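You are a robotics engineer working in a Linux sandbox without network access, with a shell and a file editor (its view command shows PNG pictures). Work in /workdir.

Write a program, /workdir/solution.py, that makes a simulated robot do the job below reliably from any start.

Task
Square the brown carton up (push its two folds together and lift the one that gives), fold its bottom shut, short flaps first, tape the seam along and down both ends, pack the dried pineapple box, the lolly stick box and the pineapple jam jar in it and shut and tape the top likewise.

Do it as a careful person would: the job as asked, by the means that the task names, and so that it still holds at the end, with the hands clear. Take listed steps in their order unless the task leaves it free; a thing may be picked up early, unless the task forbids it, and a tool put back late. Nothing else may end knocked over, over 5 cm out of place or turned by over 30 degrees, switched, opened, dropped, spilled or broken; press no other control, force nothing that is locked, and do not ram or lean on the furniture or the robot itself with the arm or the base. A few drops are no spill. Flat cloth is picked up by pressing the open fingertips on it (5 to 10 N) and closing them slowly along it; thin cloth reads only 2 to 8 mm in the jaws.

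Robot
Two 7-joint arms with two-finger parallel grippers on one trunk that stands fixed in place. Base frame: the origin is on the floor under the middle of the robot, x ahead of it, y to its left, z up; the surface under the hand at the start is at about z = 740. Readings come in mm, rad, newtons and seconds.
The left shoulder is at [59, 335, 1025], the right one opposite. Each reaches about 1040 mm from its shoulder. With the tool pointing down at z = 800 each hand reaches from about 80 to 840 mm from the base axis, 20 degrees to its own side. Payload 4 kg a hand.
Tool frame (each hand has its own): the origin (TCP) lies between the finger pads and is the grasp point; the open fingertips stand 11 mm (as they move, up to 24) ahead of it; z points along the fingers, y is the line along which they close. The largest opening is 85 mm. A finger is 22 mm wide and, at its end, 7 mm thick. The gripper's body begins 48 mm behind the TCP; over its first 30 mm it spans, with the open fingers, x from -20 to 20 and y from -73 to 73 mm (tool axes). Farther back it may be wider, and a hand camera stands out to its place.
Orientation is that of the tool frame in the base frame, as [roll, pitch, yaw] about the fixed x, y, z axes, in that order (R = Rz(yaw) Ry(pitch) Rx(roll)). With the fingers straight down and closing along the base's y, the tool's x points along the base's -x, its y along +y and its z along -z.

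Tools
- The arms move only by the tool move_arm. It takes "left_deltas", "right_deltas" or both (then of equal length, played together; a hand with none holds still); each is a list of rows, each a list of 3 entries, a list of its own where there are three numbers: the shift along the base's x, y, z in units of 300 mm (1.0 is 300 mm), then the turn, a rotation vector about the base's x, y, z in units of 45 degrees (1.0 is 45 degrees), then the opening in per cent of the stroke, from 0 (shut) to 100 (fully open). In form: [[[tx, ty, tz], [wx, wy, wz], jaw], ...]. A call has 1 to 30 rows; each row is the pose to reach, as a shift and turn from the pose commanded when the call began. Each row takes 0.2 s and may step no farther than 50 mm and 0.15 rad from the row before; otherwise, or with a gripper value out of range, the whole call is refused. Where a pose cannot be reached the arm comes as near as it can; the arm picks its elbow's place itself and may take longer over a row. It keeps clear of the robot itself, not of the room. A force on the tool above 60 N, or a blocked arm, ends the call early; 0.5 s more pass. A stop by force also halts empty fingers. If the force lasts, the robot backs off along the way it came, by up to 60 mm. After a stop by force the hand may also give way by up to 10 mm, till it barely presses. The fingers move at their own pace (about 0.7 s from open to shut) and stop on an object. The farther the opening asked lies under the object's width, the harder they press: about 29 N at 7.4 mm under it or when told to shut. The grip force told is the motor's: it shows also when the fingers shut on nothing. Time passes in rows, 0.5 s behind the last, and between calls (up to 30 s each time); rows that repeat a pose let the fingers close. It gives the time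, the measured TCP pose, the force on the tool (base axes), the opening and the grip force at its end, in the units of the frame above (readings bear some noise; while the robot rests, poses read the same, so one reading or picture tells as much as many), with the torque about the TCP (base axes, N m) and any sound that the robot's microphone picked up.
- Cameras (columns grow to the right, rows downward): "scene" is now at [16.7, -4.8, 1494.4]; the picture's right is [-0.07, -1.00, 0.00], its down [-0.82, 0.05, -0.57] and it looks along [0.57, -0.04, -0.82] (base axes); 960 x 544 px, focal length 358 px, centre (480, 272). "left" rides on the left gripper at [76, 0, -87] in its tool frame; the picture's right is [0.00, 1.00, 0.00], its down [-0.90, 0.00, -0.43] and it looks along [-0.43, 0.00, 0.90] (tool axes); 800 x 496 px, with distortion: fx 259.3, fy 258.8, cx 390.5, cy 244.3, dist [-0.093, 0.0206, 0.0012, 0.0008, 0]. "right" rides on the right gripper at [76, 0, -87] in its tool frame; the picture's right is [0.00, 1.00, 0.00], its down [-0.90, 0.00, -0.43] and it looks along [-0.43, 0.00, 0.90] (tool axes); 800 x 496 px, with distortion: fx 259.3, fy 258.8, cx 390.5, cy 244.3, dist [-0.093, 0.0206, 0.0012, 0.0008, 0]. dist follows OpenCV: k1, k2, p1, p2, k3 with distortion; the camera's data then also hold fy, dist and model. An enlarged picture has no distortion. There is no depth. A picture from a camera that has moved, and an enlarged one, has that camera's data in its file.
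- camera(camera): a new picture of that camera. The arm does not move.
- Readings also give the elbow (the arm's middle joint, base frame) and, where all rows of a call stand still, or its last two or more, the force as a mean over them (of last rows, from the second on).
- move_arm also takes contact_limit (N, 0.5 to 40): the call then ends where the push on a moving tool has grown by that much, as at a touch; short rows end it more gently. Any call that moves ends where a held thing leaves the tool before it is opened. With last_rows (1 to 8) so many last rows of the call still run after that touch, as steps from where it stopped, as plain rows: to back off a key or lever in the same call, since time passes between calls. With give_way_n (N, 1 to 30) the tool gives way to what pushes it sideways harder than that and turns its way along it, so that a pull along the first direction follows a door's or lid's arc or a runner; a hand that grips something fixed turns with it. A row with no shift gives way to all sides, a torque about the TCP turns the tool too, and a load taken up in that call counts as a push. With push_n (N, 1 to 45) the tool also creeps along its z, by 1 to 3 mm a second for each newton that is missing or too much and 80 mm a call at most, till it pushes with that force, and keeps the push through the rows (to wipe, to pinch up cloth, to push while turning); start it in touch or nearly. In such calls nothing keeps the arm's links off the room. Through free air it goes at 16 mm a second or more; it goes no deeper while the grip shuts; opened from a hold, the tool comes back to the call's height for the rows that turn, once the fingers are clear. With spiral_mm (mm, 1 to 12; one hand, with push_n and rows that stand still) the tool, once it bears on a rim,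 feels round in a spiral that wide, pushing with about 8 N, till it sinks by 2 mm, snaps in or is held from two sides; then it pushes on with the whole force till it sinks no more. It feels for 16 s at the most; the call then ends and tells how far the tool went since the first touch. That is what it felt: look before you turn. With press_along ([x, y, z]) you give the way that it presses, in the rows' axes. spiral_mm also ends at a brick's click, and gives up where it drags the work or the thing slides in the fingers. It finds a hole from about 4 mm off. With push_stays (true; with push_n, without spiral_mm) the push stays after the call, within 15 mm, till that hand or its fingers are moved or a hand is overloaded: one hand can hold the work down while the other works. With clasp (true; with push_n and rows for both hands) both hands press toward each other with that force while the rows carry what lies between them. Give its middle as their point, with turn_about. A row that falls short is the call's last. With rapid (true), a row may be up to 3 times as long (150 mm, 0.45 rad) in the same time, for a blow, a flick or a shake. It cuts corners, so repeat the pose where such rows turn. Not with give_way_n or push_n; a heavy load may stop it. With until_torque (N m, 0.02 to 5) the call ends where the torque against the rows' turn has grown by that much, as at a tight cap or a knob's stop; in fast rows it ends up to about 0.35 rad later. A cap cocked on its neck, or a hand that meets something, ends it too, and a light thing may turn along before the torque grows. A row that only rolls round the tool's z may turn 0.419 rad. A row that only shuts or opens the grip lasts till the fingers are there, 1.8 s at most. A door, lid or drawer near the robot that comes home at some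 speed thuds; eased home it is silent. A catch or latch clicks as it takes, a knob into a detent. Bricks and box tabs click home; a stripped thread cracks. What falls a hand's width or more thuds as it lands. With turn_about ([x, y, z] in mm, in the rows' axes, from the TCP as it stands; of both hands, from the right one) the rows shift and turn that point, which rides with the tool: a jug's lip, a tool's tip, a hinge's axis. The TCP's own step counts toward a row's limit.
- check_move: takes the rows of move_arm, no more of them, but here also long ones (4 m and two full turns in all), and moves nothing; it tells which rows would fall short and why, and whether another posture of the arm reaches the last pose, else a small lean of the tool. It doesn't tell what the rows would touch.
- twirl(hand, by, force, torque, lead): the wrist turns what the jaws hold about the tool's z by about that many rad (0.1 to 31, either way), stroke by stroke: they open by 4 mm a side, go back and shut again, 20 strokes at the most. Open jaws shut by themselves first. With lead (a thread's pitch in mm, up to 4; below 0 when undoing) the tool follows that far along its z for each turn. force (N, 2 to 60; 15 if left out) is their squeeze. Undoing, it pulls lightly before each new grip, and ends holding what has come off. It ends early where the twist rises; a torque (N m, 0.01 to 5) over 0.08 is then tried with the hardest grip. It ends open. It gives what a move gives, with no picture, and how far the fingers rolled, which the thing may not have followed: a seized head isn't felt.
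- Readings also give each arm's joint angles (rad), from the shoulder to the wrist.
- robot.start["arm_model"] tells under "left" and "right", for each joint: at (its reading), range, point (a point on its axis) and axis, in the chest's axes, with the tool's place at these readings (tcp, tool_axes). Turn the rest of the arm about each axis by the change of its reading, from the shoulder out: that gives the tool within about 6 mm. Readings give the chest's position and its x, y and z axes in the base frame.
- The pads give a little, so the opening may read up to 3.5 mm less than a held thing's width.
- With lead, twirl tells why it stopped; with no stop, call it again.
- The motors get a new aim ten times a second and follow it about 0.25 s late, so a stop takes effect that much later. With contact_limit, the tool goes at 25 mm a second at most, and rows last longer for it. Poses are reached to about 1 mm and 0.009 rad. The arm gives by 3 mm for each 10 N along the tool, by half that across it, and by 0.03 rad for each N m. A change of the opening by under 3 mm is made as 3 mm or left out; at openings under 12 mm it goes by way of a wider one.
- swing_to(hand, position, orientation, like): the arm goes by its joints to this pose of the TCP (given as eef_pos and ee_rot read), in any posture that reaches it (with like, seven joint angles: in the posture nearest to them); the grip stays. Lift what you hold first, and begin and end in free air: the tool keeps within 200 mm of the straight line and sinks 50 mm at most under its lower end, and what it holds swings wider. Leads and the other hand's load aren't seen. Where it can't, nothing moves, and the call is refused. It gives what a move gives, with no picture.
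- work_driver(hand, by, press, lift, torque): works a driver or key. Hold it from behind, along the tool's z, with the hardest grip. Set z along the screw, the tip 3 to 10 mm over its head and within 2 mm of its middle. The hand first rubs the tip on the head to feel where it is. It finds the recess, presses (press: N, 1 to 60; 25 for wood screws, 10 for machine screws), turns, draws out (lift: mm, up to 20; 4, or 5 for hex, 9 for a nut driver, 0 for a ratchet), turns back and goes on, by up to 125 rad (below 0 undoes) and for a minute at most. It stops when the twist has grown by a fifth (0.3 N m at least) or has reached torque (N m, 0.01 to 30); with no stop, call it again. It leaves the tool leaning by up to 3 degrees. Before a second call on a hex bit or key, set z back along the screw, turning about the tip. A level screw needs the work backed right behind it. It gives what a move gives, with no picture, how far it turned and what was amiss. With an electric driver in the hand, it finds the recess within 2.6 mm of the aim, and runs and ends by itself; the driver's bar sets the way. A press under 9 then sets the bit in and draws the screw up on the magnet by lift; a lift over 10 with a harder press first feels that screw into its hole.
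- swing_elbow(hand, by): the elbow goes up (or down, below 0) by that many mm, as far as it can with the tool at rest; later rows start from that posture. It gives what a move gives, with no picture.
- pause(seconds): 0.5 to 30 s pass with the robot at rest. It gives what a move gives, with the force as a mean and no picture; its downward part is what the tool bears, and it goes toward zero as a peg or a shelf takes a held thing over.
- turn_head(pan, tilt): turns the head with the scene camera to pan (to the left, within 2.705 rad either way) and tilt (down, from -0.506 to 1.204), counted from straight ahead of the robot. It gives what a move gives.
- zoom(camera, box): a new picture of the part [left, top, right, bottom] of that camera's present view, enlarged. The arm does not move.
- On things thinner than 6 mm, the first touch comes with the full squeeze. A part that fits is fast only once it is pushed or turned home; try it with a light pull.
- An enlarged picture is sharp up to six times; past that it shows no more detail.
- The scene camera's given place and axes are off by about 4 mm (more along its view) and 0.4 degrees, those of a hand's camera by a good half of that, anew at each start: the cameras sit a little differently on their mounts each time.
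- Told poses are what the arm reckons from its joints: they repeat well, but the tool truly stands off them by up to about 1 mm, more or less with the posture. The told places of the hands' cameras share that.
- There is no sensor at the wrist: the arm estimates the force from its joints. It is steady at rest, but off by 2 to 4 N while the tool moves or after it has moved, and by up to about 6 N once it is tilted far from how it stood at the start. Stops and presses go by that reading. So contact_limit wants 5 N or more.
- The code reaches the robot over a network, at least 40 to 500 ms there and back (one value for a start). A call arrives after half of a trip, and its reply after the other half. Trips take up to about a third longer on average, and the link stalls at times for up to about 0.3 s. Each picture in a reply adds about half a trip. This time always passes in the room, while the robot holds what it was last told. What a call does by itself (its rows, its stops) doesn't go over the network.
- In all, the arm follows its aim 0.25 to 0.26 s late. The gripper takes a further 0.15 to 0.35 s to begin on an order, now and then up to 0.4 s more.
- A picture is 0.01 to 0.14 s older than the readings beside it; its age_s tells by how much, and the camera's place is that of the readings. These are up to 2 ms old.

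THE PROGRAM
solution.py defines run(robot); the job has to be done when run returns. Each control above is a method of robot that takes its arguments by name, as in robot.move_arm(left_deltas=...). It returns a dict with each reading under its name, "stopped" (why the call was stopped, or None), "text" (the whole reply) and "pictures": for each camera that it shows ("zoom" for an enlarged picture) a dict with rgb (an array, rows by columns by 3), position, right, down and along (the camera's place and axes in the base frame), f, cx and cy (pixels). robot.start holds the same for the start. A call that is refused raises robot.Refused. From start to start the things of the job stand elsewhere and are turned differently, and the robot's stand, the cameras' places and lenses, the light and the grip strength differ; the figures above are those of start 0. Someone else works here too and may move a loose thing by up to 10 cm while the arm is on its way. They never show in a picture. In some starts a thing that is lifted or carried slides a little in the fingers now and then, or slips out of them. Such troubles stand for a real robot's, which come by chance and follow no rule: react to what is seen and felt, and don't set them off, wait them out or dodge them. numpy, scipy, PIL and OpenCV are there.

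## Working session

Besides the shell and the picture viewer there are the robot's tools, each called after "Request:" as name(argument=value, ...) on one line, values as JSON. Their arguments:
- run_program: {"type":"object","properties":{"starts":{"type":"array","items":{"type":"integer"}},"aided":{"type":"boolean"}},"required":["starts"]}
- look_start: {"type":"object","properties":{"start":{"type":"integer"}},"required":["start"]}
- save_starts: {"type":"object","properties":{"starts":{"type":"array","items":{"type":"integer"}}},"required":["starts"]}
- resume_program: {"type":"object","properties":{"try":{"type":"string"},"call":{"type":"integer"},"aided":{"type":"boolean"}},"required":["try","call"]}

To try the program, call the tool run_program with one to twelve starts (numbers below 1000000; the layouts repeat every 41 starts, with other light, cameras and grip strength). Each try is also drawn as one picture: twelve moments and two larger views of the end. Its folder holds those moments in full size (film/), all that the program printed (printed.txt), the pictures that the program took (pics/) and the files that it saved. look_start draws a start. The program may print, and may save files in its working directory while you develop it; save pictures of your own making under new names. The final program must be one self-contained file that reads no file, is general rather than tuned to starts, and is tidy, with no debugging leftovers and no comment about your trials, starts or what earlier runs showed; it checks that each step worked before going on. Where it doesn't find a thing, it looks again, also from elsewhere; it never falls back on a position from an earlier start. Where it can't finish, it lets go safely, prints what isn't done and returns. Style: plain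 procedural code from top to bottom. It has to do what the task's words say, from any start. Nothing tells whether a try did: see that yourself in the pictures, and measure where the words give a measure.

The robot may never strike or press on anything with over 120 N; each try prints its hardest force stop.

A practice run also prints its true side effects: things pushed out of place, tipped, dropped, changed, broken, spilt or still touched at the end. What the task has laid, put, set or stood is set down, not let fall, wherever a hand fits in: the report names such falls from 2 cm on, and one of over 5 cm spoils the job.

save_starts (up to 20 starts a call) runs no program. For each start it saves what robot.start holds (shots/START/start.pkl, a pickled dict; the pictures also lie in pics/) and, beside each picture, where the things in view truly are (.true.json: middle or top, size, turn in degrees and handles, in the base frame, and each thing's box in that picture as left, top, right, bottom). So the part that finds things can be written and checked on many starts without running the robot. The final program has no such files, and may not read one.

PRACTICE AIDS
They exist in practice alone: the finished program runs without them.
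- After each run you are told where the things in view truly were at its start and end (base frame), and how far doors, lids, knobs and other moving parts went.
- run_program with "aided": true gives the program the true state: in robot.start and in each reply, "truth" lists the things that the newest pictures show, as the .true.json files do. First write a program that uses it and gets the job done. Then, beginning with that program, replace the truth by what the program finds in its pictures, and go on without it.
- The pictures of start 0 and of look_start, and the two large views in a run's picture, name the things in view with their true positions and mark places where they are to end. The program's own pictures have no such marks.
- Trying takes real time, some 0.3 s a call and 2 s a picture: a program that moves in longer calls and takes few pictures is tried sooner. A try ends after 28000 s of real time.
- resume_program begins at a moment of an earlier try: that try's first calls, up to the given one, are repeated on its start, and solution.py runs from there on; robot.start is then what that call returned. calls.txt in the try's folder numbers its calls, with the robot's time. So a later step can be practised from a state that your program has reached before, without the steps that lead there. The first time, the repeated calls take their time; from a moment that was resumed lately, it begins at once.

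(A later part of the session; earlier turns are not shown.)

```bash
cd /workdir && cat src/b_see.py
```

```text
# ---------------------------------------------------------------- pictures

def project(picture, points):
    view = (np.asarray(points, float) - picture['position']) @ picture['axes']
    return picture['centre'] + picture['f'] * view[..., :2] / np.maximum(view[..., 2:], 10)


def sample(picture, points):
    """The pixels at those of the points that are in the picture."""
    spots = project(picture, points).reshape(-1, 2).round().astype(int)
    spots = spots[((spots >= 0) & (spots < picture['pixels'].shape[1::-1])).all(1)]
    return picture['pixels'][spots[:, 1], spots[:, 0]]


def develop(raw, camera):
    """Straighten a picture, balance its colours on the grey table, and turn them to hue, saturation and value."""
    f, centre, rgb = raw['f'], np.array([raw['cx'], raw['cy']]), np.asarray(raw['rgb'])
    if 'dist' in raw:
        lens = np.array([[f, 0, centre[0]], [0, raw['fy'], centre[1]], [0, 0, 1]])
        f, centre = 2 * f, 2 * centre
        straight = np.array([[f, 0, centre[0]], [0, f, centre[1]], [0, 0, 1]])
        size = 2 * rgb.shape[1], 2 * rgb.shape[0]
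        maps = cv2.initUndistortRectifyMap(lens, np.array(raw['dist'], float), None, straight, size, cv2.CV_32FC1)
        rgb = cv2.remap(rgb, *maps, cv2.INTER_LINEAR)
    rgb = cv2.GaussianBlur(rgb.astype(np.float32) / 255, (0, 0), 1)
    axes = np.column_stack([raw['right'], raw['down'], raw['along']])
    shift, rotation = state['mounts'][camera]
    picture = dict(position=raw['position'] + axes @ shift, axes=rotation @ axes, f=f, centre=centre, pixels=rgb)
    grey = sample(picture, np.mgrid[300:750:10, -750:400:10, TABLE:TABLE + 1].T)
    grey = grey[(grey.max(1) < .97) & (grey.min(1) > np.maximum(.25, .7 * grey.max(1)))]
    if len(grey) > 30:
        rgb /= np.median(grey / grey.mean(1, keepdims=True), axis=0)
    picture['pixels'] = cv2.cvtColor(rgb, cv2.COLOR_RGB2HSV)
    return picture


def photo(camera):
    return develop(state['robot'].camera(camera=camera)['pictures'][camera], camera)


def zoom_on(spot, reach):
    """An enlarged picture from the head of what lies within `reach` to the left and right of a spot."""
    view = state['view']
    size = np.array(view['pixels'].shape[1::-1])
    distance = (spot - view['position']) @ view['axes'][:, 2]
    half = size * min(view['f'] * reach / distance / size[0], .5)
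    middle = np.clip(project(view, spot), half, size - half)
    box = np.r_[middle - half, middle + half].round().astype(int).tolist()
    return develop(state['robot'].zoom(camera='scene', box=box)['pictures']['zoom'], 'scene')


def photo_from_above(hand, spot, height):
    """Bring a hand's camera to a height over a spot, or as near as the arm reaches, and take a picture."""
    way = level(spot - AHEAD * 45 - SHOULDERS[hand], 0)
    way *= np.clip(np.linalg.norm(way), 280, 590) / np.linalg.norm(way)
    pose = level(SHOULDERS[hand] + way, height - 87), frame(-UP, AHEAD), 85
    approach(**{hand: [(level(pose[0], max(pose[0][2], aim(hand)[0][2])),) + pose[1:], pose]})
    return photo(hand)


def outline(picture, points):
    return cv2.convexHull(project(picture, points).astype(np.float32))[:, 0]


def likeness(picture, colour):
    """A map that is 1 on a colour, -1 on the table and the tray, -0.4 on what may hide the colour, -0.1 in glare.

    On the carton the maps of the goods' colours are 0: card in the shade looks orange.
    """
    hue, saturation, value = cv2.split(picture['pixels'])

    def share(name):
        middle, width, least = COLOURS[name]
        return (np.abs(wrap(hue - middle)) < width) * (value > .06) * np.clip((saturation - least) / .12 + .5, 0, 1)

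    other = -.4 - .6 * np.maximum((saturation < .25) * (value > .22), share('teal'))
    other[value > .94] = -.1
    shares = (other + share(colour) * (1 - other)).astype(np.float32)
    if colour in ('orange', 'blue', 'gold'):
        (points, _), = carton_model()[0](*state['seen']['carton'][:3])
        cv2.fillConvexPoly(shares, outline(picture, points).astype(np.int32), 0)
    return shares


def overlap(picture, maps, parts):
    """The likeness summed within the outlines of convex parts, listed from back to front, and their area."""
    outlines = [outline(picture, points) for points, _ in parts]
    corners, size = np.vstack(outlines), picture['pixels'].shape[1::-1]
    low, high = np.clip([corners.min(0) - 1, corners.max(0) + 2], 0, size).astype(int)
    sums = np.zeros(2)
    if (high <= low).any():
        return sums
    canvas = np.zeros((high - low)[::-1], np.uint8)
    for k, corners in enumerate(outlines):
        cv2.fillConvexPoly(canvas, ((corners - low) * 16).round().astype(np.int32), k + 1, shift=4)
    for k, (_, colour) in enumerate(parts):
        if colour:
            mask = (canvas == k + 1).view(np.uint8)
            mean = cv2.mean(maps[colour][low[1]:high[1], low[0]:high[0]], mask)[0]
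            sums += cv2.countNonZero(mask) * np.array([mean, 1])
    return sums


def fit(views, guesses, spans, steps):
    """Search round one or more guesses for the figures with which a shape lies best on its colours.

    `views` are pairs of a picture and the shape in it. Gives the figures and the mean
    likeness within the shape, or -1 if much of it is out of the first picture.
    """
    guesses = np.atleast_2d(guesses)
    maps = [{colour: likeness(picture, colour) for colour in {colour for _, colour in shape(*guesses[0])} if colour}
            for picture, shape in views]
    weights = np.array([(picture['position'][2] - TABLE) / picture['f'] for picture, _ in views]) ** 2

    def sums(figures):
        return weights @ [overlap(picture, colours, shape(*figures)) for (picture, shape), colours in zip(views, maps)]

    def misfit(figures):
        return -sums(figures)[0]

    def descend(guess):
        ranges = [middle + step * np.arange(-(span // step), span // step + 1)
                  for middle, span, step in zip(guess, spans, steps)]
        figures = np.array(min(itertools.product(*ranges), key=misfit), float)
        bounds = figures[:, None] + np.outer(steps, [-4, 4])
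        for scale in (.6, -.25, .1):
            simplex = figures + np.vstack([np.zeros(len(figures)), np.diag(steps) * scale])
            figures = minimize(misfit, figures, method='Nelder-Mead', bounds=bounds,
                               options=dict(initial_simplex=simplex, xatol=.1, fatol=np.inf)).x
        return figures

    best = min(map(descend, guesses), key=misfit)
    total, area = sums(best)
    picture, shape = views[0]
    points = np.vstack([points for points, _ in shape(*best)])
    return best, total / area if area and len(sample(picture, points)) > .6 * len(points) else -1


# ---------------------------------------------------------------- the shapes of things

def block(*limits):
    return np.array(list(itertools.product(*limits)), float)


def drum(x, y, radius, heights):
    return np.array([[x + radius * cos(a), y + radius * sin(a), z] for a in range(0, 360, 15) for z in heights])


def bevelled(x, y, z):
    return np.vstack([block(*([x, y, z] + np.outer(1 - .7 * row, [3.6, -3.6]))) for row in np.eye(3)])


def placed(parts, position, axes):
    return [(position + points @ axes.T, colour) for points, colour in parts]


def standing(parts, height=TABLE):
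    """The shape of a thing on the table, as a function of its x, y and yaw."""
    return lambda x, y, yaw=0: placed(parts, np.array([x, y, height]), turn(UP, yaw))


def tube(x, y, yaw, angle=2):
    """The carton with all flaps open, lying on a long wall with its short walls raised by an angle."""
    rise, out = 160 * np.array([cos(angle), sin(angle)]), CARD * np.array([-sin(angle), cos(angle)])
    left, right = np.array([[-108 - rise[0] / 2, CARD], [108 - rise[0] / 2, CARD]])
    long = [left - [0, CARD], right - [0, CARD], left + rise + [0, CARD], right + rise + [0, CARD]]
    short = [left + out, left + rise + out, right - out, right + rise - out]
    points = [[a, side * end, z] for walls, end in ((long, 128), (short, 124)) for a, z in walls for side in (-1, 1)]
    return standing([(np.array(points), 'card')])(x, y, yaw)


def height_at(roll, shut):
    """The height of the carton's middle when it is rolled about its length and touches the table."""
    ends = [HALF_HIGH if shut > end else LONG_HINGE[1] + FLAP - 1 for end in (0, 1)]
    return TABLE + HALF_WIDE * abs(cos(roll)) + max(ends[1] * sin(roll), -ends[0] * sin(roll))


def carton_shape(roll, shut, flaps):
    """The squared carton, rolled about its length, with so many ends shut and the last one's flaps at an angle."""
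    points = []
    for end, side in enumerate((-1, 1)):
        angle = 0 if shut <= end else flaps if shut == end + 1 else 90
        across, along = LONG_HINGE[0] - 80 * sin(angle), LONG_HINGE[1] + 80 * cos(angle)
        points += [block((-108, 108), (-83, 83), [side * 49]), block((-108, 108), (-across, across), [side * along]),
                   block((-113, 113), (-78, 78), [side * (45 if angle else 124)])]
    return standing([(np.vstack(points) @ turn(AHEAD, -90 - roll).T, 'card')], height_at(roll, shut))


def good_shape(name, floor=TABLE + 4):
    length, width, height = SIZES[name]
    if name == JAR:
        return standing([(drum(0, 0, 21.5, [height]), 'gold')], floor)
    points = block((-length / 2, length / 2), (-width / 2, width / 2), (0, height))
    return standing([(points, 'orange' if name == PINEAPPLE else 'blue')], floor)


def hang_of(angle, u, w):
    """Where the right hand's TCP is on the gun, and the hand's axes in the gun's, when it hangs at an angle."""
    return np.array([u, GUN_GRIP[1], w]), frame([sin(angle), 0, -cos(angle)], np.array([cos(angle), 0, sin(angle)]))


def attitude(yaw, pitch=0, roll=0):
    return turn(UP, yaw) @ turn(RIGHT, pitch) @ turn(AHEAD, roll)


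def red_bar(x, y, yaw, z=TABLE + GUN_HEIGHT, pitch=0):
    """The core of the gun's handle."""
    return placed([(BAR, 'red')], np.array([x, y, z]), attitude(yaw, pitch))


def gun_at(x, y, yaw, z, pitch, roll):
    """The middle and the axes of the gun, from the middle of its handle and its attitude."""
    axes = attitude(yaw, pitch, roll)
    return [x, y, z] - axes @ HANDLE.mean(0), axes


def fallen_gun(eye):
    """The shape of the gun in any attitude, as it is seen from a point."""
    def shape(*figures):
        centre, axes = gun_at(*figures)
        return placed(WHOLE_GUN if (eye - centre) @ axes[:, 2] > 0 else WHOLE_GUN[::-1], centre, axes)
    return shape


HANDLE, ROLL, HUB = bevelled((-153, -22), (-27, -5), (-19, 19)), drum(38, 9, 53.5, (-24, 24.5)), drum(38, 9, 36, [25])
PLATE = np.array([[u, v, -28] for u, v in ((-40, 23), (67, 23), (146, -49), (138, -57), (-40, -33))])
WHOLE_GUN = [(PLATE, None), (HUB * [1, 1, -1], 'red'), (HANDLE, 'red'), (drum(*ROLLER[:2], 12, (-24, 24)), 'orange'),
             (ROLL, 'orange'), (HUB, 'red')]
BAR = block((-58, 58), (-11, 11), (-11, 11))
LYING_GUN = standing([(HANDLE, 'red'), (ROLL, None), (HUB, 'red')], TABLE + GUN_HEIGHT)
HELD_GUN = [(ROLL, 'orange'), (HUB, 'red'), (HANDLE, 'red')]
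HAND = np.vstack([block((-11, 11), (-48, 0, 48), [15]), block((-20, 20), (-73, 0, 73), (-35, -90)),
                  block((-55, 100), (-20, 20), [-84])])
TRAY = standing([(block((-88, 88), (-128, 128), (0, 11)), 'teal')])


# ---------------------------------------------------------------- finding things

def seek(name, shape, steps, least, reach, hand, yaw_span=90, region=(480, -150, 240, 640)):
    """Find a thing where it was last, else anywhere on the table, else from a free hand above the table.

    Gives its figures: x, y and, with more steps, its yaw and opening angle. `least` is the likeness it needs.
    """
    count, last = len(steps), state['seen'].get(name)

    def anywhere(picture):
        return fit([(picture, shape)], [*region[:2], -90, 45][:count], (*region[2:], yaw_span, 45), steps)

    for view in ['last'] * (last is not None) + ['head'] + [hand] * (hand in HANDS and hand not in state['held']):
        if view == hand:
            picture = photo_from_above(hand, level((620, -300 * HANDS[hand]) if last is None else last, 0), 1190)
            figures, quality = anywhere(picture)
            rest(hand)
        else:
            guess = last[:count] if view == 'last' else anywhere(photo('scene'))[0]
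            picture = zoom_on(level(guess, TABLE + 60), reach)
            figures, quality = fit([(picture, shape)], guess, np.multiply(steps, (2, 2, 1, 1)[:count]), steps)
        if quality > least:
            state['seen'][name], state['picture'] = figures, picture
            return figures
    raise Hitch(f'the {name} is not to be found')


def find_tray_edge():
    _, y, yaw = seek('tray', TRAY, (40, 40, 30), 0, 420, 'left')
    return y - 90 * abs(sin(yaw)) - 130 * abs(cos(yaw))


def spot_fallen_gun():
    """Find the gun's handle from three sides, and try on it all the ways the gun may lie."""
    state['seen'].pop('gun', None)
    spot = level(seek('gun', red_bar, (20, 20, 20), .2, 400, 'right'), TABLE + GUN_HEIGHT)
    spot += (state['picture']['position'] - spot) * .1
    pictures = [photo_from_above('right', spot + AHEAD * 110 + RIGHT * side, 1190) for side in (-110, 130)]
    pictures.append(state['picture'])
    (x, y, yaw, z, pitch), quality = fit([(picture, red_bar) for picture in pictures], (*spot[:2], 0, 860, 0),
                                         (120, 120, 80, 100, 60), (24, 24, 26, 25, 30))
    if quality < .3:
        raise Hitch('it is not clear how the gun lies')
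    guesses = [(x, y, yaw + 90 - 90 * end, z, pitch * end, roll) for end in (1, -1) for roll in (0, 90, 180, 270)]
    views = [(picture, fallen_gun(picture['position'])) for picture in pictures]
    return gun_at(*fit(views, guesses, (0, 0, 12, 0, 12, 30), (15, 15, 12, 15, 12, 30))[0])


def spot_gun():
    """The gun's middle and axes."""
    try:
        figures = seek('gun', LYING_GUN, (25, 25, 20), .6, 400, None, 180)
    except Hitch:
        return spot_fallen_gun()
    return level(figures, TABLE + GUN_HEIGHT), attitude(figures[2])


def spot_good(name):
    figures = seek(name, good_shape(name), SEARCH[name][0], .15, 300, 'left',
                   region=(*state['seen']['tray'][:2], 200, 225))
    return level(figures, TABLE + 4 + SIZES[name][2] / 2), 90 if name == JAR else -45 + wrap(figures[2] + 45, 180)


def look_closer(hand, shape, centre, yaw, steps, least):
    """The middle and yaw of a thing below a hand, moved or not; the given ones where glare hides its colour."""
    figures, quality = fit([(photo(hand), shape)], [*centre[:2], yaw][:len(steps)], (120, 120, 40), steps)
    return (level(figures, centre[2]), [*figures, yaw][2]) if quality > least else (centre, yaw)


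def measure_hang():
    """See how the gun hangs in the right hand, and give the angle."""
    position, axes = measured('right')

    def shape(*figures):
        offset, rotation = hang_of(*figures)
        return placed(HELD_GUN, position - axes @ rotation.T @ offset, axes @ rotation.T)

    figures, quality = fit([(photo('right'), shape)], (85, -122, 0), (48, 24, 10), (6, 12, 10))
    if quality < .45:
        raise Hitch('the gun does not hang in the fingers')
    state['held']['right'] = hang_of(*figures)
    return figures[0]


def carton_model():
    """The carton's shape as it should be by now, and the steps of the search for it."""
    carton = state['carton']
    if carton['roll'] == 0:
        return tube, (40, 40, 20, 20) if carton['angle'] > 10 else (40, 40, 15)
    return carton_shape(carton['roll'], carton['shut'], carton['flaps']), (30, 30, 15)


def find_carton():
    """Look at the carton, and note its middle, its yaw and, while it is being squared, the angle of its walls."""
    carton = state['carton']
    figures = seek('carton', *carton_model(), .65, 450, 'left')
    middle = -45 if carton['roll'] in (90, 270) else -90
    figures[2] = middle + wrap(figures[2] - middle, 180)
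    carton.update(centre=level(figures, height_at(carton['roll'], carton['shut'])), yaw=figures[2],
                  angle=[*figures, carton['angle']][3])
    return carton


def expect_carton(centre, yaw, **changes):
    state['carton'].update(changes)
    state['seen']['carton'] = np.array([centre[0], centre[1], yaw, state['carton']['angle']])


def check_unmoved():
    """With the hands on their way to the carton, make sure that it still is where it was seen."""
    shape, steps = carton_model()
    before = state['seen']['carton']
    view = zoom_on(level(before, TABLE + 60), 450), lambda x, y, yaw: shape(x, y, yaw, *before[3:])
    figures, quality = fit([view], before[:3], (90, 90, 15), (30, 30, 15))
    if quality > .5 and np.linalg.norm((figures - before[:3]) * [1, 1, 1.5]) > 11:
        raise Hitch('the carton has been moved')


def tint(picture, along, across, heights):
    """The median hue, saturation and value of a patch of the carton, given in its axes from its middle."""
    carton = state['carton']
    pixels = sample(picture, carton['centre'] + block(along, across, heights) @ turn(UP, carton['yaw']).T)
    return np.median(pixels, axis=0) if len(pixels) else np.zeros(3)


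def lit(across, height):
    """Whether a strip along the top of the carton last seen is bright, as card is that faces up."""
    along = range(-80, 81, 5)
    wall = tint(state['picture'], along, [-HALF_WIDE], np.arange(755, 825, 5) - state['carton']['centre'][2])
    return tint(state['picture'], along, [across], [height])[2] > 1.4 * wall[2]


def taped(picture, along, heights):
    """Whether a patch of the carton is more saturated on both sides of the seam's line than farther out."""
    card = tint(picture, along, (-52, -46, -40, 40, 46, 52), heights)[1]
    return all(tint(picture, along, side * np.arange(6, 18, 3), heights)[1] > card + .06 for side in (-1, 1))


def seam_taped(pictures, spots, height=HALF_HIGH):
    return all(any(taped(picture, spot + np.arange(-8, 9, 4), [height]) for picture in pictures) for spot in spots)


def calibrate_hand(hand, picture):
    """Find how a hand's camera sits on its mount, from the outlines of the open fingertips."""
    position, axes = measured(hand)
    brightness = np.sqrt(cv2.GaussianBlur(picture['pixels'][..., 2], (0, 0), 1))
    shifts = np.mgrid[-8:8.1:.5, -8:8.1:.5, -8:8.1:1].reshape(3, -1).T
    outline = np.array([[9.8, 48, 9.5], [9.8, 42.5, 9.5], [-12, 42.5, 9.5], [-12, 42.5, -2]])
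    contrast = 0
    for side in (-1, 1):
        corners = position + outline * [1, side, 1] @ axes.T
        for start, end in zip(corners, corners[1:]):
            across = unit(project(picture, end) - project(picture, start))[::-1] * [-2 * side, 2 * side]
            spots = project(picture, np.linspace(start, end, 10)[1:-1] - (shifts @ picture['axes'].T)[:, None])
            outer, inner = (cv2.remap(brightness, (spots + k * across).astype(np.float32), None, cv2.INTER_LINEAR)
                            for k in (1, -1))
            contrast += np.sqrt(np.maximum(outer - inner, 0)).mean(1)
    shift = shifts[contrast.argmax()]
    state['mounts'][hand] = state['mounts'][hand][0] + shift, np.eye(3)
    picture['position'] += picture['axes'] @ shift


def calibrate():
    """Set the hands' cameras right by their fingertips, and the head's by what they see of the flat carton."""
    guess = state['seen']['carton'][:3]
    approach(**{hand: (level(guess, TABLE + 215) + RIGHT * side * 125, frame(-UP, AHEAD), 85)
                for hand, side in HANDS.items()})
    pictures = [photo(hand) for hand in HANDS]
    for hand, picture in zip(HANDS, pictures):
        calibrate_hand(hand, picture)
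    pictures.append(zoom_on(level(guess, TABLE), 450))
    left, right, head = (level(fit([(picture, tube)], guess, (0, 0, 0), (20, 20, 8))[0], TABLE) for picture in pictures)
    if np.linalg.norm(left - right) > 10 or np.linalg.norm(head - level(guess, TABLE)) > 8:
        raise Hitch('the cameras disagree about the flat carton')
    told, true = (unit(spot - pictures[2]['position']) for spot in (head, (left + right) / 2))
    state['mounts']['scene'] = np.zeros(3), cv2.Rodrigues(np.cross(told, true))[0] @ state['mounts']['scene'][1]
    return (left + right) / 2
```

```bash
cd /workdir && sed -n 1,340p src/c_job.py
```

```text
# ---------------------------------------------------------------- the tape gun

def hold_carton():
    """Press the left fingertips on the left end of the carton's top, one on each long flap."""
    ex = heading(state['carton']['yaw'])
    pose = tips_at(state['carton']['centre'] + UP * HALF_HIGH - ex * 85, leaning(-ex, 60), -ex, 85, -UP)
    approach(left=[shifted(pose, UP * 150), shifted(pose, UP * 70)])
    check_unmoved()
    move(left=shifted(pose, -UP * 16), step=8)


def release_carton():
    move(left=shifted(aim('left'), UP * 165), step=20)
    rest('left')


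def in_carton(points, top):
    """Whether any of the points lies within the carton's outline, lower than `top` above its middle."""
    carton = state['carton']
    points = np.atleast_2d(points - carton['centre']) @ turn(UP, carton['yaw'])
    return ((np.abs(points[:, :2]) < [HALF_LONG + 6, HALF_WIDE + 6]).all(1) & (points[:, 2] < top)).any()


def make_room(pose):
    """Drag the shut carton away if the right hand would meet it in a pose; tells whether it had to."""
    carton = state['carton']
    if not (carton['shut'] and in_carton(pose[0] + HAND @ pose[1].T, HALF_HIGH - 10)):
        return False
    rest('right')
    hold_carton()
    move(left=shifted(aim('left'), unit(level(carton['centre'] - pose[0], 0)) * 65), step=6, loose=True)
    release_carton()
    find_carton()
    return True


def side_up(axes):
    """1 if the gun lies with its hub up, -1 if with its plate up, and 0 if it stands on an edge."""
    return np.sign(axes[2, 2]) * (abs(axes[2, 2]) > abs(axes[2, 1]))


def gun_grip(centre, axes, opening):
    """The pose in which the right hand takes the gun by its handle.

    The hand's x runs to the nose of a gun with its hub up, and the other way if its plate is up,
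    as far as the wrist allows. Close to the shoulder the hand leans, so that its wrist stands far enough out.
    """
    side = side_up(axes)
    x = unit(np.cross(axes[:, 1 if side else 2], UP))
    x = -x if abs(yaw_of(x)) > (120 if side else 90) else x
    spot = centre + axes @ GUN_GRIP + UP * (18 if side else 4 + 16 * abs(axes[2, 0]))

    def room(lean):
        return min(np.linalg.norm(level(spot + x * HAND_LENGTH * sin(lean) - SHOULDERS['right'], 0)), 250)

    return spot, frame(leaning(x, max((0, 12, -12, 24, -24, -36), key=room)), x), opening


def seize_gun(centre, axes):
    """Shut the right hand on the handle of the gun where it was spotted; gives its middle and axes."""
    beside = centre[1] > state['carton']['centre'][1] - 260
    for _ in range(3 if axes[2, 2] == 1 else 0):
        approach(right=shifted(gun_grip(centre, axes, 60), axes[:, 0] * 45 + UP * (250 if beside else 150)))
        before, (centre, yaw) = centre, look_closer('right', LYING_GUN, centre, yaw_of(axes[:, 0]), (20, 20, 13), .6)
        axes = attitude(yaw)
        if np.linalg.norm(centre - before) < 20:
            break
    pose = gun_grip(centre, axes, 60 if side_up(axes) else 75)
    above = shifted(pose, UP * 70)
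    approach(right=(level(pose[0], CLEAR_HEIGHT), *pose[1:]) if beside else [shifted(pose, UP * 150), above], step=25)
    if move(right=pose, step=8, touch=12) and aim('right')[0][2] > pose[0][2] + 5:
        raise Hitch('the hand met something on its way down to the gun')
    if not 18 < grip('right', 0) < 44:
        raise Hitch("the gun's handle is not between the fingers")
    if not state['gun taken']:
        state.update({'gun home': (centre, axes), 'gun taken': True})
    return centre, axes


def slide_gun(centre, goal, yaw):
    """Slide the seized gun's middle to a goal, round the outside of the carton, and turn the hand to a yaw."""
    pose, goal = aim('right'), level(goal, centre[2])
    angle = yaw - yaw_of(pose[1][:, 0])
    ends = [spot + RIGHT * (spot[1] - min(centre[1], goal[1])) for spot in (centre, goal)]
    way = [(ends[0], 0)] + [(ends[1], angle * t) for t in np.linspace(0, 1, 2 + int(abs(angle) / 30))] + [(goal, angle)]
    move(right=[carried(pose, centre, spot, turn(UP, a)) for spot, a in way], step=15, twist=3, holding=True)
    state['seen']['gun'] = np.array([goal[0], goal[1], yaw])


def leave_gun():
    grip('right', 60)
    state['held'].pop('right', None)
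    move(right=shifted(aim('right'), UP * 200))


def right_gun(centre, axes):
    """Lift the seized gun off what it leans on, and lower it at its parking place with its nose trailing.

    If it comes to stand on an edge, it is leant over until it lies flat.
    """
    start, hand, _ = aim('right')
    down, length = frame(-UP, AHEAD), GUN_NOSE - GUN_GRIP[0]
    forward = AHEAD * np.sign(axes[:, 0] @ hand[:, 0])
    nose = level(state['park'] + AHEAD * 40 + forward * GUN_NOSE, TABLE + 20)
    arc = [(nose + (UP * sin(a) - forward * cos(a)) * length, down, 0) for a in (85, 70, 55, 40, 25, 13)]
    high = max(min(start[2], (centre + axes[:, 0] * GUN_NOSE)[2]) + length + 20, arc[0][0][2])
    move(right=[(level(start, high), hand, 0), (level(arc[0][0], high), down, 0)], step=20, twist=5, holding=True)
    move(right=arc, step=12)
    if reading('right', 'opening') < 30:
        move(right=shifted(arc[-1], -UP * 35), step=4, touch=8)
        leave_gun()
        return
    toward = -RIGHT * np.sign(axes[:, 2] @ hand[:, 1])
    foot = level(arc[-1][0] + toward * GUN_HEIGHT, TABLE)
    move(right=[carried(arc[-1], foot, foot, turn(np.cross(UP, toward), a)) for a in (15, 30, 45)], step=8, twist=3)
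    grip('right', 85)
    move(right=[shifted(aim('right'), aim('right')[1][:, 2] * -70), shifted(arc[-1], UP * 200)[:2] + (85,)], step=12)


def clear_gun_away():
    """Bring the gun to lie at its parking place with its hub up, if it has fallen or lies in the carton's way."""
    for _ in range(6):
        centre, axes = spot_gun()
        flat = abs(axes[2, 2]) > cos(20) and centre[2] < TABLE + GUN_HEIGHT + 25
        if flat and side_up(axes) > 0 and axes[0, 0] > .6 and centre[1] < state['park'][1] + 20:
            return
        if make_room(gun_grip(centre, axes, 75)):
            continue
        centre, axes = seize_gun(centre, axes)
        hand = aim('right')[1]
        backward = axes[:, 1] @ hand[:, 1] > 0
        if not flat or reading('right', 'opening') > 30:
            right_gun(centre, axes)
        elif side_up(axes) > 0 or backward or hand[2, 2] > -cos(6):
            slide_gun(centre, state['park'] + AHEAD * 50, math.copysign(100, yaw_of(hand[:, 0])) * backward)
            leave_gun()
        else:
            slide_gun(centre, state['park'] + AHEAD * 50, 0)
            move(right=(level(aim('right')[0], TABLE + GUN_HEIGHT + 14), *aim('right')[1:]), step=8, touch=12)
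            hang_gun(-1)
            lay_gun()
        rest('right')
    raise Hitch('the gun does not come to lie at its parking place')


def put_gun_back():
    find_carton()
    clear_gun_away()
    home, home_axes = state['gun home']
    for _ in range(3):
        centre, axes = spot_gun()
        if np.linalg.norm(centre - home) < 25 and axes[:, 0] @ home_axes[:, 0] > cos(12):
            return
        slide_gun(seize_gun(centre, axes)[0], home, yaw_of(home_axes[:, 0]))
        leave_gun()
        rest('right')
    raise Hitch('the gun is not back in its place')


def hang_gun(side):
    """Lift the seized gun and let it swing nose down in an eased grip, the hand leaning back from it."""
    start, axes, _ = aim('right')
    width, strength = reading('right', 'opening'), reading('right', 'grip_force')
    force, tilt = 13, 34
    eased = width - FULL_SQUEEZE * force / strength
    grip('right', eased)
    state['held']['right'] = hang_of(GUN_HANG, -125, -8)
    nose = level(start + AHEAD * side * (GUN_NOSE - GUN_GRIP[0]), TABLE)
    arc = [(nose + turn(RIGHT, -side * a) @ (start - nose), axes, eased) for a in range(10, 61, 10)]
    high = level(arc[-1][0], 1060)
    move(right=arc + [(high, axes, eased)], step=15, holding=True)
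    for _ in range(4):
        move(right=(high, turn(RIGHT, tilt) @ axes, eased), twist=3, holding=True)
        grip('right', 0)
        hang = measure_hang()
        if hang > GUN_HANG - 5:
            return
        if hang < 85:
            force -= 2
        tilt += min(GUN_HANG - hang, 12)
        eased = width - FULL_SQUEEZE * force / strength
        grip('right', eased)
    grip('right', 0)
    raise Hitch('the gun does not swing down in the fingers')


def gun_pose(spot, axes, point=ROLLER):
    """The right hand's pose that brings a point of the held gun to a spot."""
    offset, rotation = state['held']['right']
    return spot + axes @ (offset - point), axes @ rotation, 0


def roller_at(spot, ex, slope):
    """The pose for taping along ex, with the gun standing at a slope to that direction."""
    u, w = -ex * cos(slope) - UP * sin(slope), np.cross(UP, ex)
    return gun_pose(spot, np.column_stack([u, np.cross(w, u), w]))


def lay_gun():
    """Set the gun's nose on its parking place and lower the handle."""
    nose = np.array([GUN_NOSE, 0, -GUN_HEIGHT])
    spot = level(state['park'] + AHEAD * GUN_NOSE, TABLE)
    steep = gun_pose(spot, turn(RIGHT, -68), nose)
    move(right=[shifted(steep, UP * 130), shifted(steep, UP * 15)], step=25, twist=5, holding=True)
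    tilt = math.degrees(math.asin(steep[1][0, 2]))
    arc = [(gun_pose(spot, turn(RIGHT, -a), nose)[0], frame(leaning(-AHEAD, tilt * max(a - 8, 0) / 60), AHEAD), 0)
           for a in (60, 50, 40, 30, 20, 8)]
    move(right=arc, step=12, twist=3)
    move(right=(level(arc[-1][0], TABLE + GUN_HEIGHT + 2), arc[-1][1], 0), step=2, touch=7)
    leave_gun()


# ---------------------------------------------------------------- squaring and turning the carton

def align_flat():
    """Drag the flat carton with two fingertips until it lies straight before the robot."""
    goal = level(state['station'] + RIGHT * 47 + AHEAD * 10, TABLE)
    for _ in range(4):
        carton = find_carton()
        centre, yaw = level(carton['centre'], TABLE), carton['yaw']
        if np.linalg.norm(centre - goal) < 15 and abs(yaw + 90) < 5:
            return
        ex = heading(yaw)
        poses = {hand: tips_at(centre + ex * side * 120 + UP * 4.5, -UP, np.cross(UP, ex), 0, -UP)
                 for hand, side in HANDS.items()}
        approach(**{hand: [shifted(pose, UP * 150), shifted(pose, UP * 25)] for hand, pose in poses.items()})
        move(step=5, **poses)
        turns = np.linspace(0, -90 - yaw, 5)
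        move(step=10, twist=2, **{hand: [carried(pose, centre, goal, turn(UP, a)) for a in turns]
                                  for hand, pose in poses.items()})
        expect_carton(goal, -90)
        move(step=25, **{hand: shifted(aim(hand), UP * 150) for hand in HANDS})
        rest(*HANDS)
    raise Hitch('the flat carton does not stay where it is dragged')


def fold_poses(fold, ex, angle, squeeze=None):
    """Both hands' poses while the carton opens to an angle, from flat with its left fold at `fold`.

    The left finger pushes the fold that stays on the table. The right hand's outer finger
    pushes the other fold and lifts it; at the end its inner finger presses on the top.
    """
    if squeeze is None:
        squeeze = np.interp(angle, [12, 20, 30, 40, 50, 60, 90], [16, 12, 6, 3, 2, 1, 1])
    fold = fold + ex * 115 * (1 - max(cos(angle), 0))
    lean = np.interp(angle, [68, 90], [0, 40])
    height = 1.2 + 22 * sin(lean)
    face = (height * cos(angle) - CARD) / sin(angle) if angle > 60 else -CARD * sin(angle)
    left = tips_at(fold + ex * (face + squeeze) + UP * height, leaning(-ex, lean), -ex, 0, ex)

    opening = np.interp(angle, [45, 80], [85, 45])
    lean = np.interp(angle, [12, 40, 68, 80, 110, 135], [9, 14, 28, 33, 33, 16])
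    depth = np.interp(angle, [12, 40, 80, 100, 110], [1.5, 8, 15, 17, 21.5])
    wall, normal = ex * cos(angle) + UP * sin(angle), ex * sin(angle) - UP * cos(angle)
    corner = fold + ex * 220 + UP * CARD + wall * 160
    half = (ex * cos(lean) - UP * sin(lean)) * opening / 2
    if angle < 20:
        spot = corner - UP * depth - ex * squeeze - half
    elif angle < 70:
        bulge = CARD * sin(angle) - (depth - CARD * cos(angle)) * sin(lean) / cos(lean)
        spot = corner - UP * depth + ex * (bulge - squeeze) - half
    elif angle <= 110:
        spot = corner + normal * CARD - wall * depth - ex * squeeze - half
    else:
        spot = corner + UP * 3 - ex * 30 + half
    return left, tips_at(spot, leaning(ex, lean), -np.cross(UP, ex), opening, UP * 0)


def square_up():
    """Push the two folds together, lift the one that gives, and bend it past square."""
    carton = find_carton()
    if carton['angle'] > 65:
        return
    if carton['angle'] <= 10:
        align_flat()
        carton.update(centre=calibrate(), angle=2)
        state['seen']['carton'][:2] = carton['centre'][:2]
    start, ex = carton['angle'], heading(carton['yaw'])
    fold = level(carton['centre'], TABLE) - ex * (225 - 35 * cos(start))

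    def open_through(angles, step):
        poses = [fold_poses(fold, ex, max(angle, start)) for angle in angles]
        move([pair[0] for pair in poses], [pair[1] for pair in poses], step)

    left, right = fold_poses(fold, ex, start, squeeze=-9)
    half_way = shifted((right[0], frame(-UP, ex), 85), UP * 220)
    approach(left=[shifted(left, UP * 220), shifted(left, UP * 100), shifted(left, UP * 15)],
             right=[half_way, shifted(right, UP * 100), shifted(right, UP * 15)])
    check_unmoved()
    if move(left, right, step=4, touch=12):
        raise Hitch('a finger came down on the carton')
    expect_carton(fold + ex * 220, carton['yaw'], angle=80)
    open_through([2, 4, 8, 12], 3)
    open_through([16, 20, 25, 30, 35, 40], 6)
    open_through([50, 60, 68, 72, 76, 80, 85, 90, 95, 100, 105, 110], 9)
    left = shifted(aim('left'), -ex * 20 + UP * 10)
    away = shifted(left, UP * 90 - left[1][:, 2] * 130)
    move(left=[left, away, shifted(away, UP * 100)], step=25)
    bends = [fold_poses(fold, ex, angle)[1] for angle in np.linspace(110, 131, 6)]
    move(right=bends, step=10)
    wait(3)
    free = fold_poses(fold, ex, 105)[1]
    move(right=bends[::-1] + [free, shifted(free, UP * 20 + ex * 15), shifted(free, UP * 50 + ex * 40)], step=10)
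    move(right=[shifted(free, UP * 150 + ex * 80), (free[0] + UP * 190 + ex * 120, frame(-UP, ex), 60)])
    rest(*HANDS)
    if find_carton()['angle'] < 65:
        raise Hitch('the carton has not stayed square')


def clasp_poses(centre, axis, reaches, inward, leans, cameras):
    """Both hands' open fingertips on two opposite walls; the cameras stand out to one side."""
    return {hand: tips_at(centre + axis * side * reach, inward * cos(lean) - axis * side * sin(lean),
                          axis * cameras, 60, -axis * side)
            for (hand, side), reach, lean in zip(HANDS.items(), reaches, leans)}


def tip_over(roll):
    """Clasp the carton by its short walls and give it a quarter turn about its length, to `roll`."""
    carton = find_carton()
    if carton['roll'] == roll:
        return
    centre, ex, skew = carton['centre'], heading(carton['yaw']), 160 * cos(carton['angle'])
    hold = centre - np.cross(UP, ex) * (18 if roll == 270 else 0)
    goal = state['station'] + RIGHT * (30 if roll == 180 else 0)

    def clasp(*reach):
        return clasp_poses(hold, ex, HALF_LONG + np.array(reach), turn(ex, 46) @ -UP, (32, 52), -1)

    near = clasp(18, 22 + skew * .7)
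    approach(**{hand: [shifted(pose, UP * 130), shifted(pose, UP * 50)] for hand, pose in near.items()})
    check_unmoved()
    if move(step=10, touch=12, **near):
        raise Hitch('a hand came down on the carton')
    move(step=8, **clasp(-3, skew * .6))
    poses = clasp(-6, -6)
    move(step=4, **poses)
    way = []
    for share, clear in [(0, 12)] + [(t, 14) for t in np.linspace(.1, 1, 10)] + [(1, -1)]:
```

```bash
cd /workdir && sed -n 340,669p src/c_job.py
```

```text
    for share, clear in [(0, 12)] + [(t, 14) for t in np.linspace(.1, 1, 10)] + [(1, -1)]:
        height = height_at(roll - 90 + 90 * share, carton['shut']) + clear
        way.append((level(centre + (goal - centre) * share, height),
                    turn(UP, (-90 - carton['yaw']) * share) @ turn(ex, -90 * share)))
    move(step=12, twist=4, **{hand: [carried(pose, centre, *stage) for stage in way] for hand, pose in poses.items()})
    angle = carton['angle']
    expect_carton(goal, -90, roll=roll, angle=90)
    move(step=8, **{hand: shifted(aim(hand), RIGHT * side * 22 + UP * 5) for hand, side in HANDS.items()})
    move(**{hand: shifted(aim(hand), RIGHT * side * 30 + UP * 140) for hand, side in HANDS.items()})
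    rest(*HANDS)
    find_carton()
    if seam_taped([state['picture']], (-55, 55), HALF_WIDE) if roll == 180 else lit(35, LONG_HINGE[1] + FLAP):
        expect_carton(goal, -90, roll=roll - 90, angle=angle)
        raise Hitch('the carton did not turn over')


def swivel(yaw):
    """Clasp the carton from the left and right, and turn it on the table to this yaw at the station."""
    carton = find_carton()
    centre = carton['centre']
    bearing = -90 + wrap(carton['yaw'] + 90, 90)
    lengthwise = abs(wrap(carton['yaw'] - bearing, 180)) < 45
    reach, angle = HALF_LONG if lengthwise else HALF_WIDE, (yaw - carton['yaw'] + 45) % 180 - 45

    def clasp(gap):
        return clasp_poses(centre + UP * 12, heading(bearing), [reach + gap] * 2, -UP, (22, 22), 1)

    approach(**{hand: [shifted(pose, UP * 170), shifted(pose, UP * 60)] for hand, pose in clasp(25).items()})
    check_unmoved()
    if move(step=10, touch=12, **clasp(18)):
        raise Hitch('a hand came down on the carton')
    move(step=5, **clasp(-6))
    goal = level(state['station'], centre[2])
    way = [(centre + (goal - centre) * t, turn(UP, angle * t)) for t in np.linspace(0, 1, 10)]
    move(step=12, twist=4, **{hand: [carried(pose, centre, *stage) for stage in way]
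                              for hand, pose in clasp(-6).items()})
    expect_carton(goal, carton['yaw'] + angle)
    move(step=10, **{hand: carried(pose, centre, *way[-1]) for hand, pose in clasp(18).items()})
    move(**{hand: shifted(aim(hand), UP * 120) for hand in HANDS})
    rest(*HANDS)


def straight_carton():
    """Look at the carton, and bring it back to the station if it has come to stand elsewhere."""
    for _ in range(3):
        carton = find_carton()
        if np.linalg.norm((carton['centre'] - state['station'])[:2]) < 25 and abs(carton['yaw'] + 90) < 8:
            ex = heading(carton['yaw'])
            return carton['centre'], ex, np.cross(UP, ex)
        if state['held']:
            break
        swivel(-90)
    raise Hitch('the carton does not stay at its station')


# ---------------------------------------------------------------- shutting and taping

def on_flap(centre, out, hinge, angle, reach, gap=0):
    """A spot on the outer face of a flap that is folded in by an angle, and the way into that face."""
    along, normal = UP * cos(angle) - out * sin(angle), out * cos(angle) + UP * sin(angle)
    return centre + out * hinge[0] + UP * hinge[1] + along * reach + normal * (CARD / 2 + gap), -normal


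def shut_flaps(end):
    """Fold the short flaps in and hold them, then fold the near and the far long flap over them."""
    carton = state['carton']
    centre, ex, ey = straight_carton()

    def short_face(side, angle, gap=0):
        spot, push = on_flap(centre - ey * 6, ex * side, SHORT_HINGE, angle, np.interp(angle, [0, 90], [60, 44]), gap)
        return tips_at(spot, leaning(ex * side, 42 if side < 0 else 30), ex * side, 0, push)

    def both_shorts(angle, gap=0):
        spot, _ = on_flap(centre + ey * 53, ex, SHORT_HINGE, angle, np.interp(angle, [0, 90], [58, 69.5]), gap)
        return tips_at(spot - ex * 42.5, -UP, ey, 85, -UP)

    def long_edge(side, angle, sink):
        spot, _ = on_flap(centre + ex * side * 60, ey * side, LONG_HINGE, angle, FLAP, -CARD / 2 * cos(angle))
        return tips_at(spot - UP * sink, leaning(ex * side, 38), ey, 0, -UP)

    def edge_press(side, last):
        return [long_edge(side, a, np.interp(a, [40, 60], [7, 5])) for a in (0, 5, 10, 20, 30, 40, 50, 60, 70, 80, last)]

    def near_face(angle, gap=0):
        spot, push = on_flap(centre - ex * 60, -ey, LONG_HINGE, angle, 60, gap)
        return tips_at(spot, -UP + (ex + ey) * .4, ey, 0, push)

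    approach(**{hand: shifted(short_face(side, 0, 25), UP * 90) for hand, side in HANDS.items()})
    check_unmoved()
    move(step=20, **{hand: short_face(side, 0, 15) for hand, side in HANDS.items()})
    move(step=8, **{hand: [short_face(side, a) for a in np.linspace(0, 96, 9)] for hand, side in HANDS.items()})
    move(right=[short_face(1, a, 4) for a in (75, 55, 35)] + [shifted(short_face(1, 35, 4), UP * 70)], step=15)
    move(right=[shifted(both_shorts(30, 6), UP * 70), both_shorts(30, 6)], step=15)
    move(right=[both_shorts(a) for a in range(40, 91, 10)] + [both_shorts(90, -6)], step=8)

    move(left=[shifted(short_face(-1, 90), UP * 40 - ex * 30), shifted(short_face(-1, 90), UP * 130 - ex * 70),
               shifted(long_edge(-1, 0, -60), -ex * 20), long_edge(-1, 0, -12)], step=30)
    carton.update(shut=end, flaps=52)
    move(left=edge_press(-1, 86), step=6)
    move(left=[long_edge(-1, 80, -10), long_edge(-1, 55, -15), long_edge(-1, 35, -20), near_face(30, 15)], step=15)
    move(left=[near_face(a) for a in range(40, 91, 10)] + [near_face(90, -7)], step=8)

    move(right=[shifted(aim('right'), UP * 135), long_edge(1, 0, -50), long_edge(1, 0, -12)], step=30)
    move(right=edge_press(1, 90), step=6)
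    wait(10)
    move([near_face(a, 5) for a in (80, 60, 40)] + [shifted(near_face(40, 5), UP * 120)],
         [long_edge(1, a, -8) for a in (85, 65, 45)] + [long_edge(1, 45, -120)], step=15)
    rest(*HANDS)
    find_carton()
    verify(lit(-46, 76) and lit(46, 76), 'the long flaps are not folded in')


def press_on(pose, direction, travel, depth):
    """Feel along a direction from a pose until the roller touches, and press; gives the shift made.

    A stop slackens both arms, so the left hand's hold is renewed.
    """
    before, hold, rips = reading('right', 'wrist_force'), aim('left'), state['rips']
    goal = shifted(pose, direction * travel)
    while move(right=goal, step=1.5, touch=5, holding=True):
        found = (measured('right')[0] - pose[0]) @ direction
        move(hold, shifted(pose, direction * (found + depth)), step=4, holding=True)
        if (before - reading('right', 'wrist_force')) @ direction > (3.5 if state['rips'] > rips else 9):
            return direction * (found + depth)
    raise Hitch('the roller found no card')


def tape_half():
    """Tape from left of the middle along the seam and down the right wall, the left hand holding."""
    find_carton()
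    clear_gun_away()
    straight_carton()
    slide_gun(seize_gun(*spot_gun())[0], state['park'], 0)
    hang_gun(1)
    centre, ex, _ = straight_carton()
    top = centre + UP * HALF_HIGH
    hold_carton()

    def roller(along, height, slope):
        return roller_at(top + ex * along + UP * height, ex, slope)

    move(right=roller(345, 45, 80), step=25, twist=5, holding=True)
    if not -10 < measure_hang() - GUN_HANG < 15:
        raise Hitch('the gun has turned in the fingers')
    move(right=[roller(20, 40, 78), roller(-25, 24, 78)], step=25, holding=True)
    down = press_on(roller(-25, 24, 78), -UP, 26, 4)
    move(right=[shifted(roller(a, 24, slope), down) for a, slope in ((20, 80), (60, 82), (114, 82))],
         step=6, holding=True)
    state['carton']['flaps'] = 90
    move(right=[roller(124, 22, 82), roller(140, 18, 55), roller(142, 5, 28), roller(142, -9, 2)],
         step=18, twist=4, holding=True)
    inward = press_on(roller(142, -9, 2), -ex, 32, 4)
    move(right=shifted(roller(142, -56, 2), inward), step=4, holding=True)
    move(right=[roller(150, -54, 4), roller(215, -30, 40), roller(280, 45, 80)], step=18, twist=4, holding=True)
    release_carton()
    lay_gun()
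    side = photo_from_above('right', centre + ex * 245, top[2] + 200)
    rest('right')
    find_carton()
    verify(seam_taped([side, state['picture']], (-18, 18, 55, 90)), 'the seam is not taped')
    verify(all(taped(side, [HALF_LONG], height + np.arange(-4, 5, 2)) for height in (36, 20, 2)),
           'the tape does not run down the end')


def spin():
    """Turn the carton end for end; the last time, it also makes way for the gun's own place."""
    swivel(0)
    if state['carton']['shut'] == 2:
        state['station'][1] = max(state['station'][1], state['gun home'][0][1] + 235)
    swivel(90)
    find_carton()
    if not seam_taped([state['picture']], [-70]) and seam_taped([state['picture']], [70]):
        raise Hitch('the carton has not turned round')


# ---------------------------------------------------------------- packing

def good_grip(name, centre, yaw):
    """The pose in which the left hand takes one of the goods, leaning so that it fits into the carton later."""
    _, width, height = SIZES[name]
    lean, offset, depth = (20, 0, 34) if name == JAR else (-10, 35, 22)
    camera = heading(yaw)
    pose = tips_at(centre + camera * offset + UP * (height / 2 - depth), leaning(camera, lean), camera, width, UP * 0)
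    return opened(pose, width + 16)


def take_good(name, centre, yaw):
    """Shut the left hand on one of the goods where it was spotted; gives its middle and yaw."""
    _, width, height = SIZES[name]
    for _ in range(3):
        pose = good_grip(name, centre, yaw)
        if in_carton(pose[0] + HAND @ pose[1].T, SHORT_HINGE[1] + FLAP):
            raise Hitch(f'the {name} lies too close to the carton')
        approach(left=[shifted(pose, UP * 200), shifted(pose, UP * 130)])
        before, (centre, yaw) = centre, look_closer('left', good_shape(name), centre, yaw, *SEARCH[name])
        if np.linalg.norm(centre - before) < 15:
            break
    pose = good_grip(name, centre, yaw)
    move(left=shifted(pose, UP * 55), step=25)
    if move(left=pose, step=8, touch=10) and aim('left')[0][2] > pose[0][2] + 6:
        raise Hitch(f'the fingers met the {name} on their way down')
    # A box that has fallen on its side is narrower.
    for size in [width] if name == JAR else [width, height]:
        if abs(grip('left', size - 4) - size) < 4 and reading('left', 'grip_force') > 4:
            state['held']['left'] = aim('left')
            return centre, yaw
    raise Hitch(f'the {name} is not between the fingers')


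def pack(name):
    """Take one of the goods from where it is and set it down in the carton.

    The boxes go lengthwise in the left end, one on the other, and the jar in the right end.
    """
    _, width, height = SIZES[name]
    along, floor = {PINEAPPLE: (-38, 0), LOLLY: (-37, SIZES[PINEAPPLE][2]), JAR: (61, 0)}[name]
    straight_carton()
    try:
        centre, yaw = spot_good(name)
    except Hitch:
        if not state.pop('lost over carton', False):
            raise
        print(f'The {name} has slipped into the carton.')
        return
    state['lost over carton'] = False
    centre, yaw = take_good(name, centre, yaw)
    pose = aim('left')
    clear = TABLE + 2 * HALF_HIGH + FLAP + 22 + height / 2
    move(left=carried(pose, centre, level(centre, clear), np.eye(3)), step=20, holding=True)
    middle, ex, _ = straight_carton()
    rotation = turn(UP, wrap(yaw_of(-ex if name == JAR else ex) - yaw))
    spot = level(middle + ex * along, TABLE + 2 * CARD + 1 + floor + height / 2)
    approach(left=carried(pose, centre, level(spot, clear), rotation), step=25, holding=True)
    check_unmoved()
    if move(left=carried(pose, centre, spot + UP * 20, rotation), step=5, touch=8, holding=True):
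        raise Hitch(f'the {name} does not go in')
    move(left=carried(pose, centre, spot - UP * 8, rotation), step=1.5, touch=6, holding=True)
    grip('left', width + 10)
    del state['held']['left']
    move(left=shifted(aim('left'), UP * 190), step=20)
    photo('left')
    rest('left')


# ---------------------------------------------------------------- the job

def survey():
    """Clear the view, and choose the places for the carton and the gun from where the tray is."""
    rest(*HANDS)
    state['reply'] = state['robot'].turn_head(pan=-.2, tilt=1.)
    state['view'] = photo('scene')
    side = np.clip(find_tray_edge() - 188, -256, -200)
    state['station'] = np.array([430, side, TABLE])
    find_carton()
    state['gun home'] = spot_gun()
    state['park'] = np.array([450, min(side - 400, state['gun home'][0][1]), TABLE + GUN_HEIGHT])


def let_go():
    """After a hitch, put back what is held, and take the hands up and aside."""
    for hand in HANDS:
        take_stock(hand)
    held = state['held']
    if 'left' in held:
        if reading('left', 'grip_force') > 4:
            above = shifted(held['left'], UP * 220)
            move(left=[(level(aim('left')[0], above[0][2]),) + aim('left')[1:], above,
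                       shifted(held['left'], UP * 20)], step=20)
            move(left=shifted(held['left'], -UP * 5), step=1.5, touch=6)
        state['lost over carton'] = in_carton(aim('left')[0], np.inf)
        grip('left', held.pop('left')[2] + 16)
        move(left=(level(aim('left')[0], CLEAR_HEIGHT), *aim('left')[1:]), step=20, loose=True)
    if 'right' in held and grip('right', 0) > 15:
        withdraw('left')
        rest('left')
        move(right=shifted(aim('right'), UP * 50 + RIGHT * 40), step=15, holding=True, loose=True)
        move(right=roller_at(level(state['park'], 900) + AHEAD * 20, RIGHT, 80), step=25, twist=5, holding=True)
        measure_hang()
        lay_gun()
    held.pop('right', None)
    if reading('right', 'opening') > 15:
        grip('right', max(aim('right')[2], 60))
    withdraw(*HANDS)
    rest(*HANDS)


def carry_out(task, step, *arguments):
    """Do a step, anew after a hitch, and tell whether it got done."""
    state['doubts'] = 0
    for _ in range(8):
        try:
            step(*arguments)
            return True
        except (Hitch, state['robot'].Refused) as hitch:
            print(f'While trying to {task}: {hitch}')
        for _ in range(3):
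            try:
                let_go()
                break
            except (Hitch, state['robot'].Refused) as hitch:
                print(f'While letting go: {hitch}')
    return False


def seal(end, name):
    return [(f'fold the {name} shut', shut_flaps, end), (f'tape the {name} to one end', tape_half),
            ('turn the carton end for end', spin), (f'tape the {name} to the other end', tape_half)]


STEPS = ([('look over the table', survey), ('slide the gun aside', clear_gun_away),
          ('square the carton up', square_up), ('stand it bottom up', tip_over, 90)] + seal(1, 'bottom')
         + [('lay it on its side', tip_over, 180), ('stand it upright', tip_over, 270)]
         + [(f'pack the {name}', pack, name) for name in (PINEAPPLE, LOLLY, JAR)] + seal(2, 'top')
         + [('put the gun back', put_gun_back)])


def begin(robot):
    state.update({'robot': robot, 'reply': robot.start, 'arm_model': robot.start['arm_model'], 'rips': 0,
                  'mounts': {camera: (np.zeros(3), np.eye(3)) for camera in ('scene', 'left', 'right')},
                  'seen': {}, 'held': {}, 'gun taken': False, 'carton': dict(angle=2, roll=0, shut=0, flaps=0)})
    state['aim'] = {hand: measured(hand) + (min(85., float(reading(hand, 'opening'))),) for hand in HANDS}


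def run(robot):
    begin(robot)
    for k, step in enumerate(STEPS):
        if not carry_out(*step):
            print('Not done:', '; '.join(task for task, *_ in STEPS[k:]))
            return
    print('The carton is packed and taped.')
```

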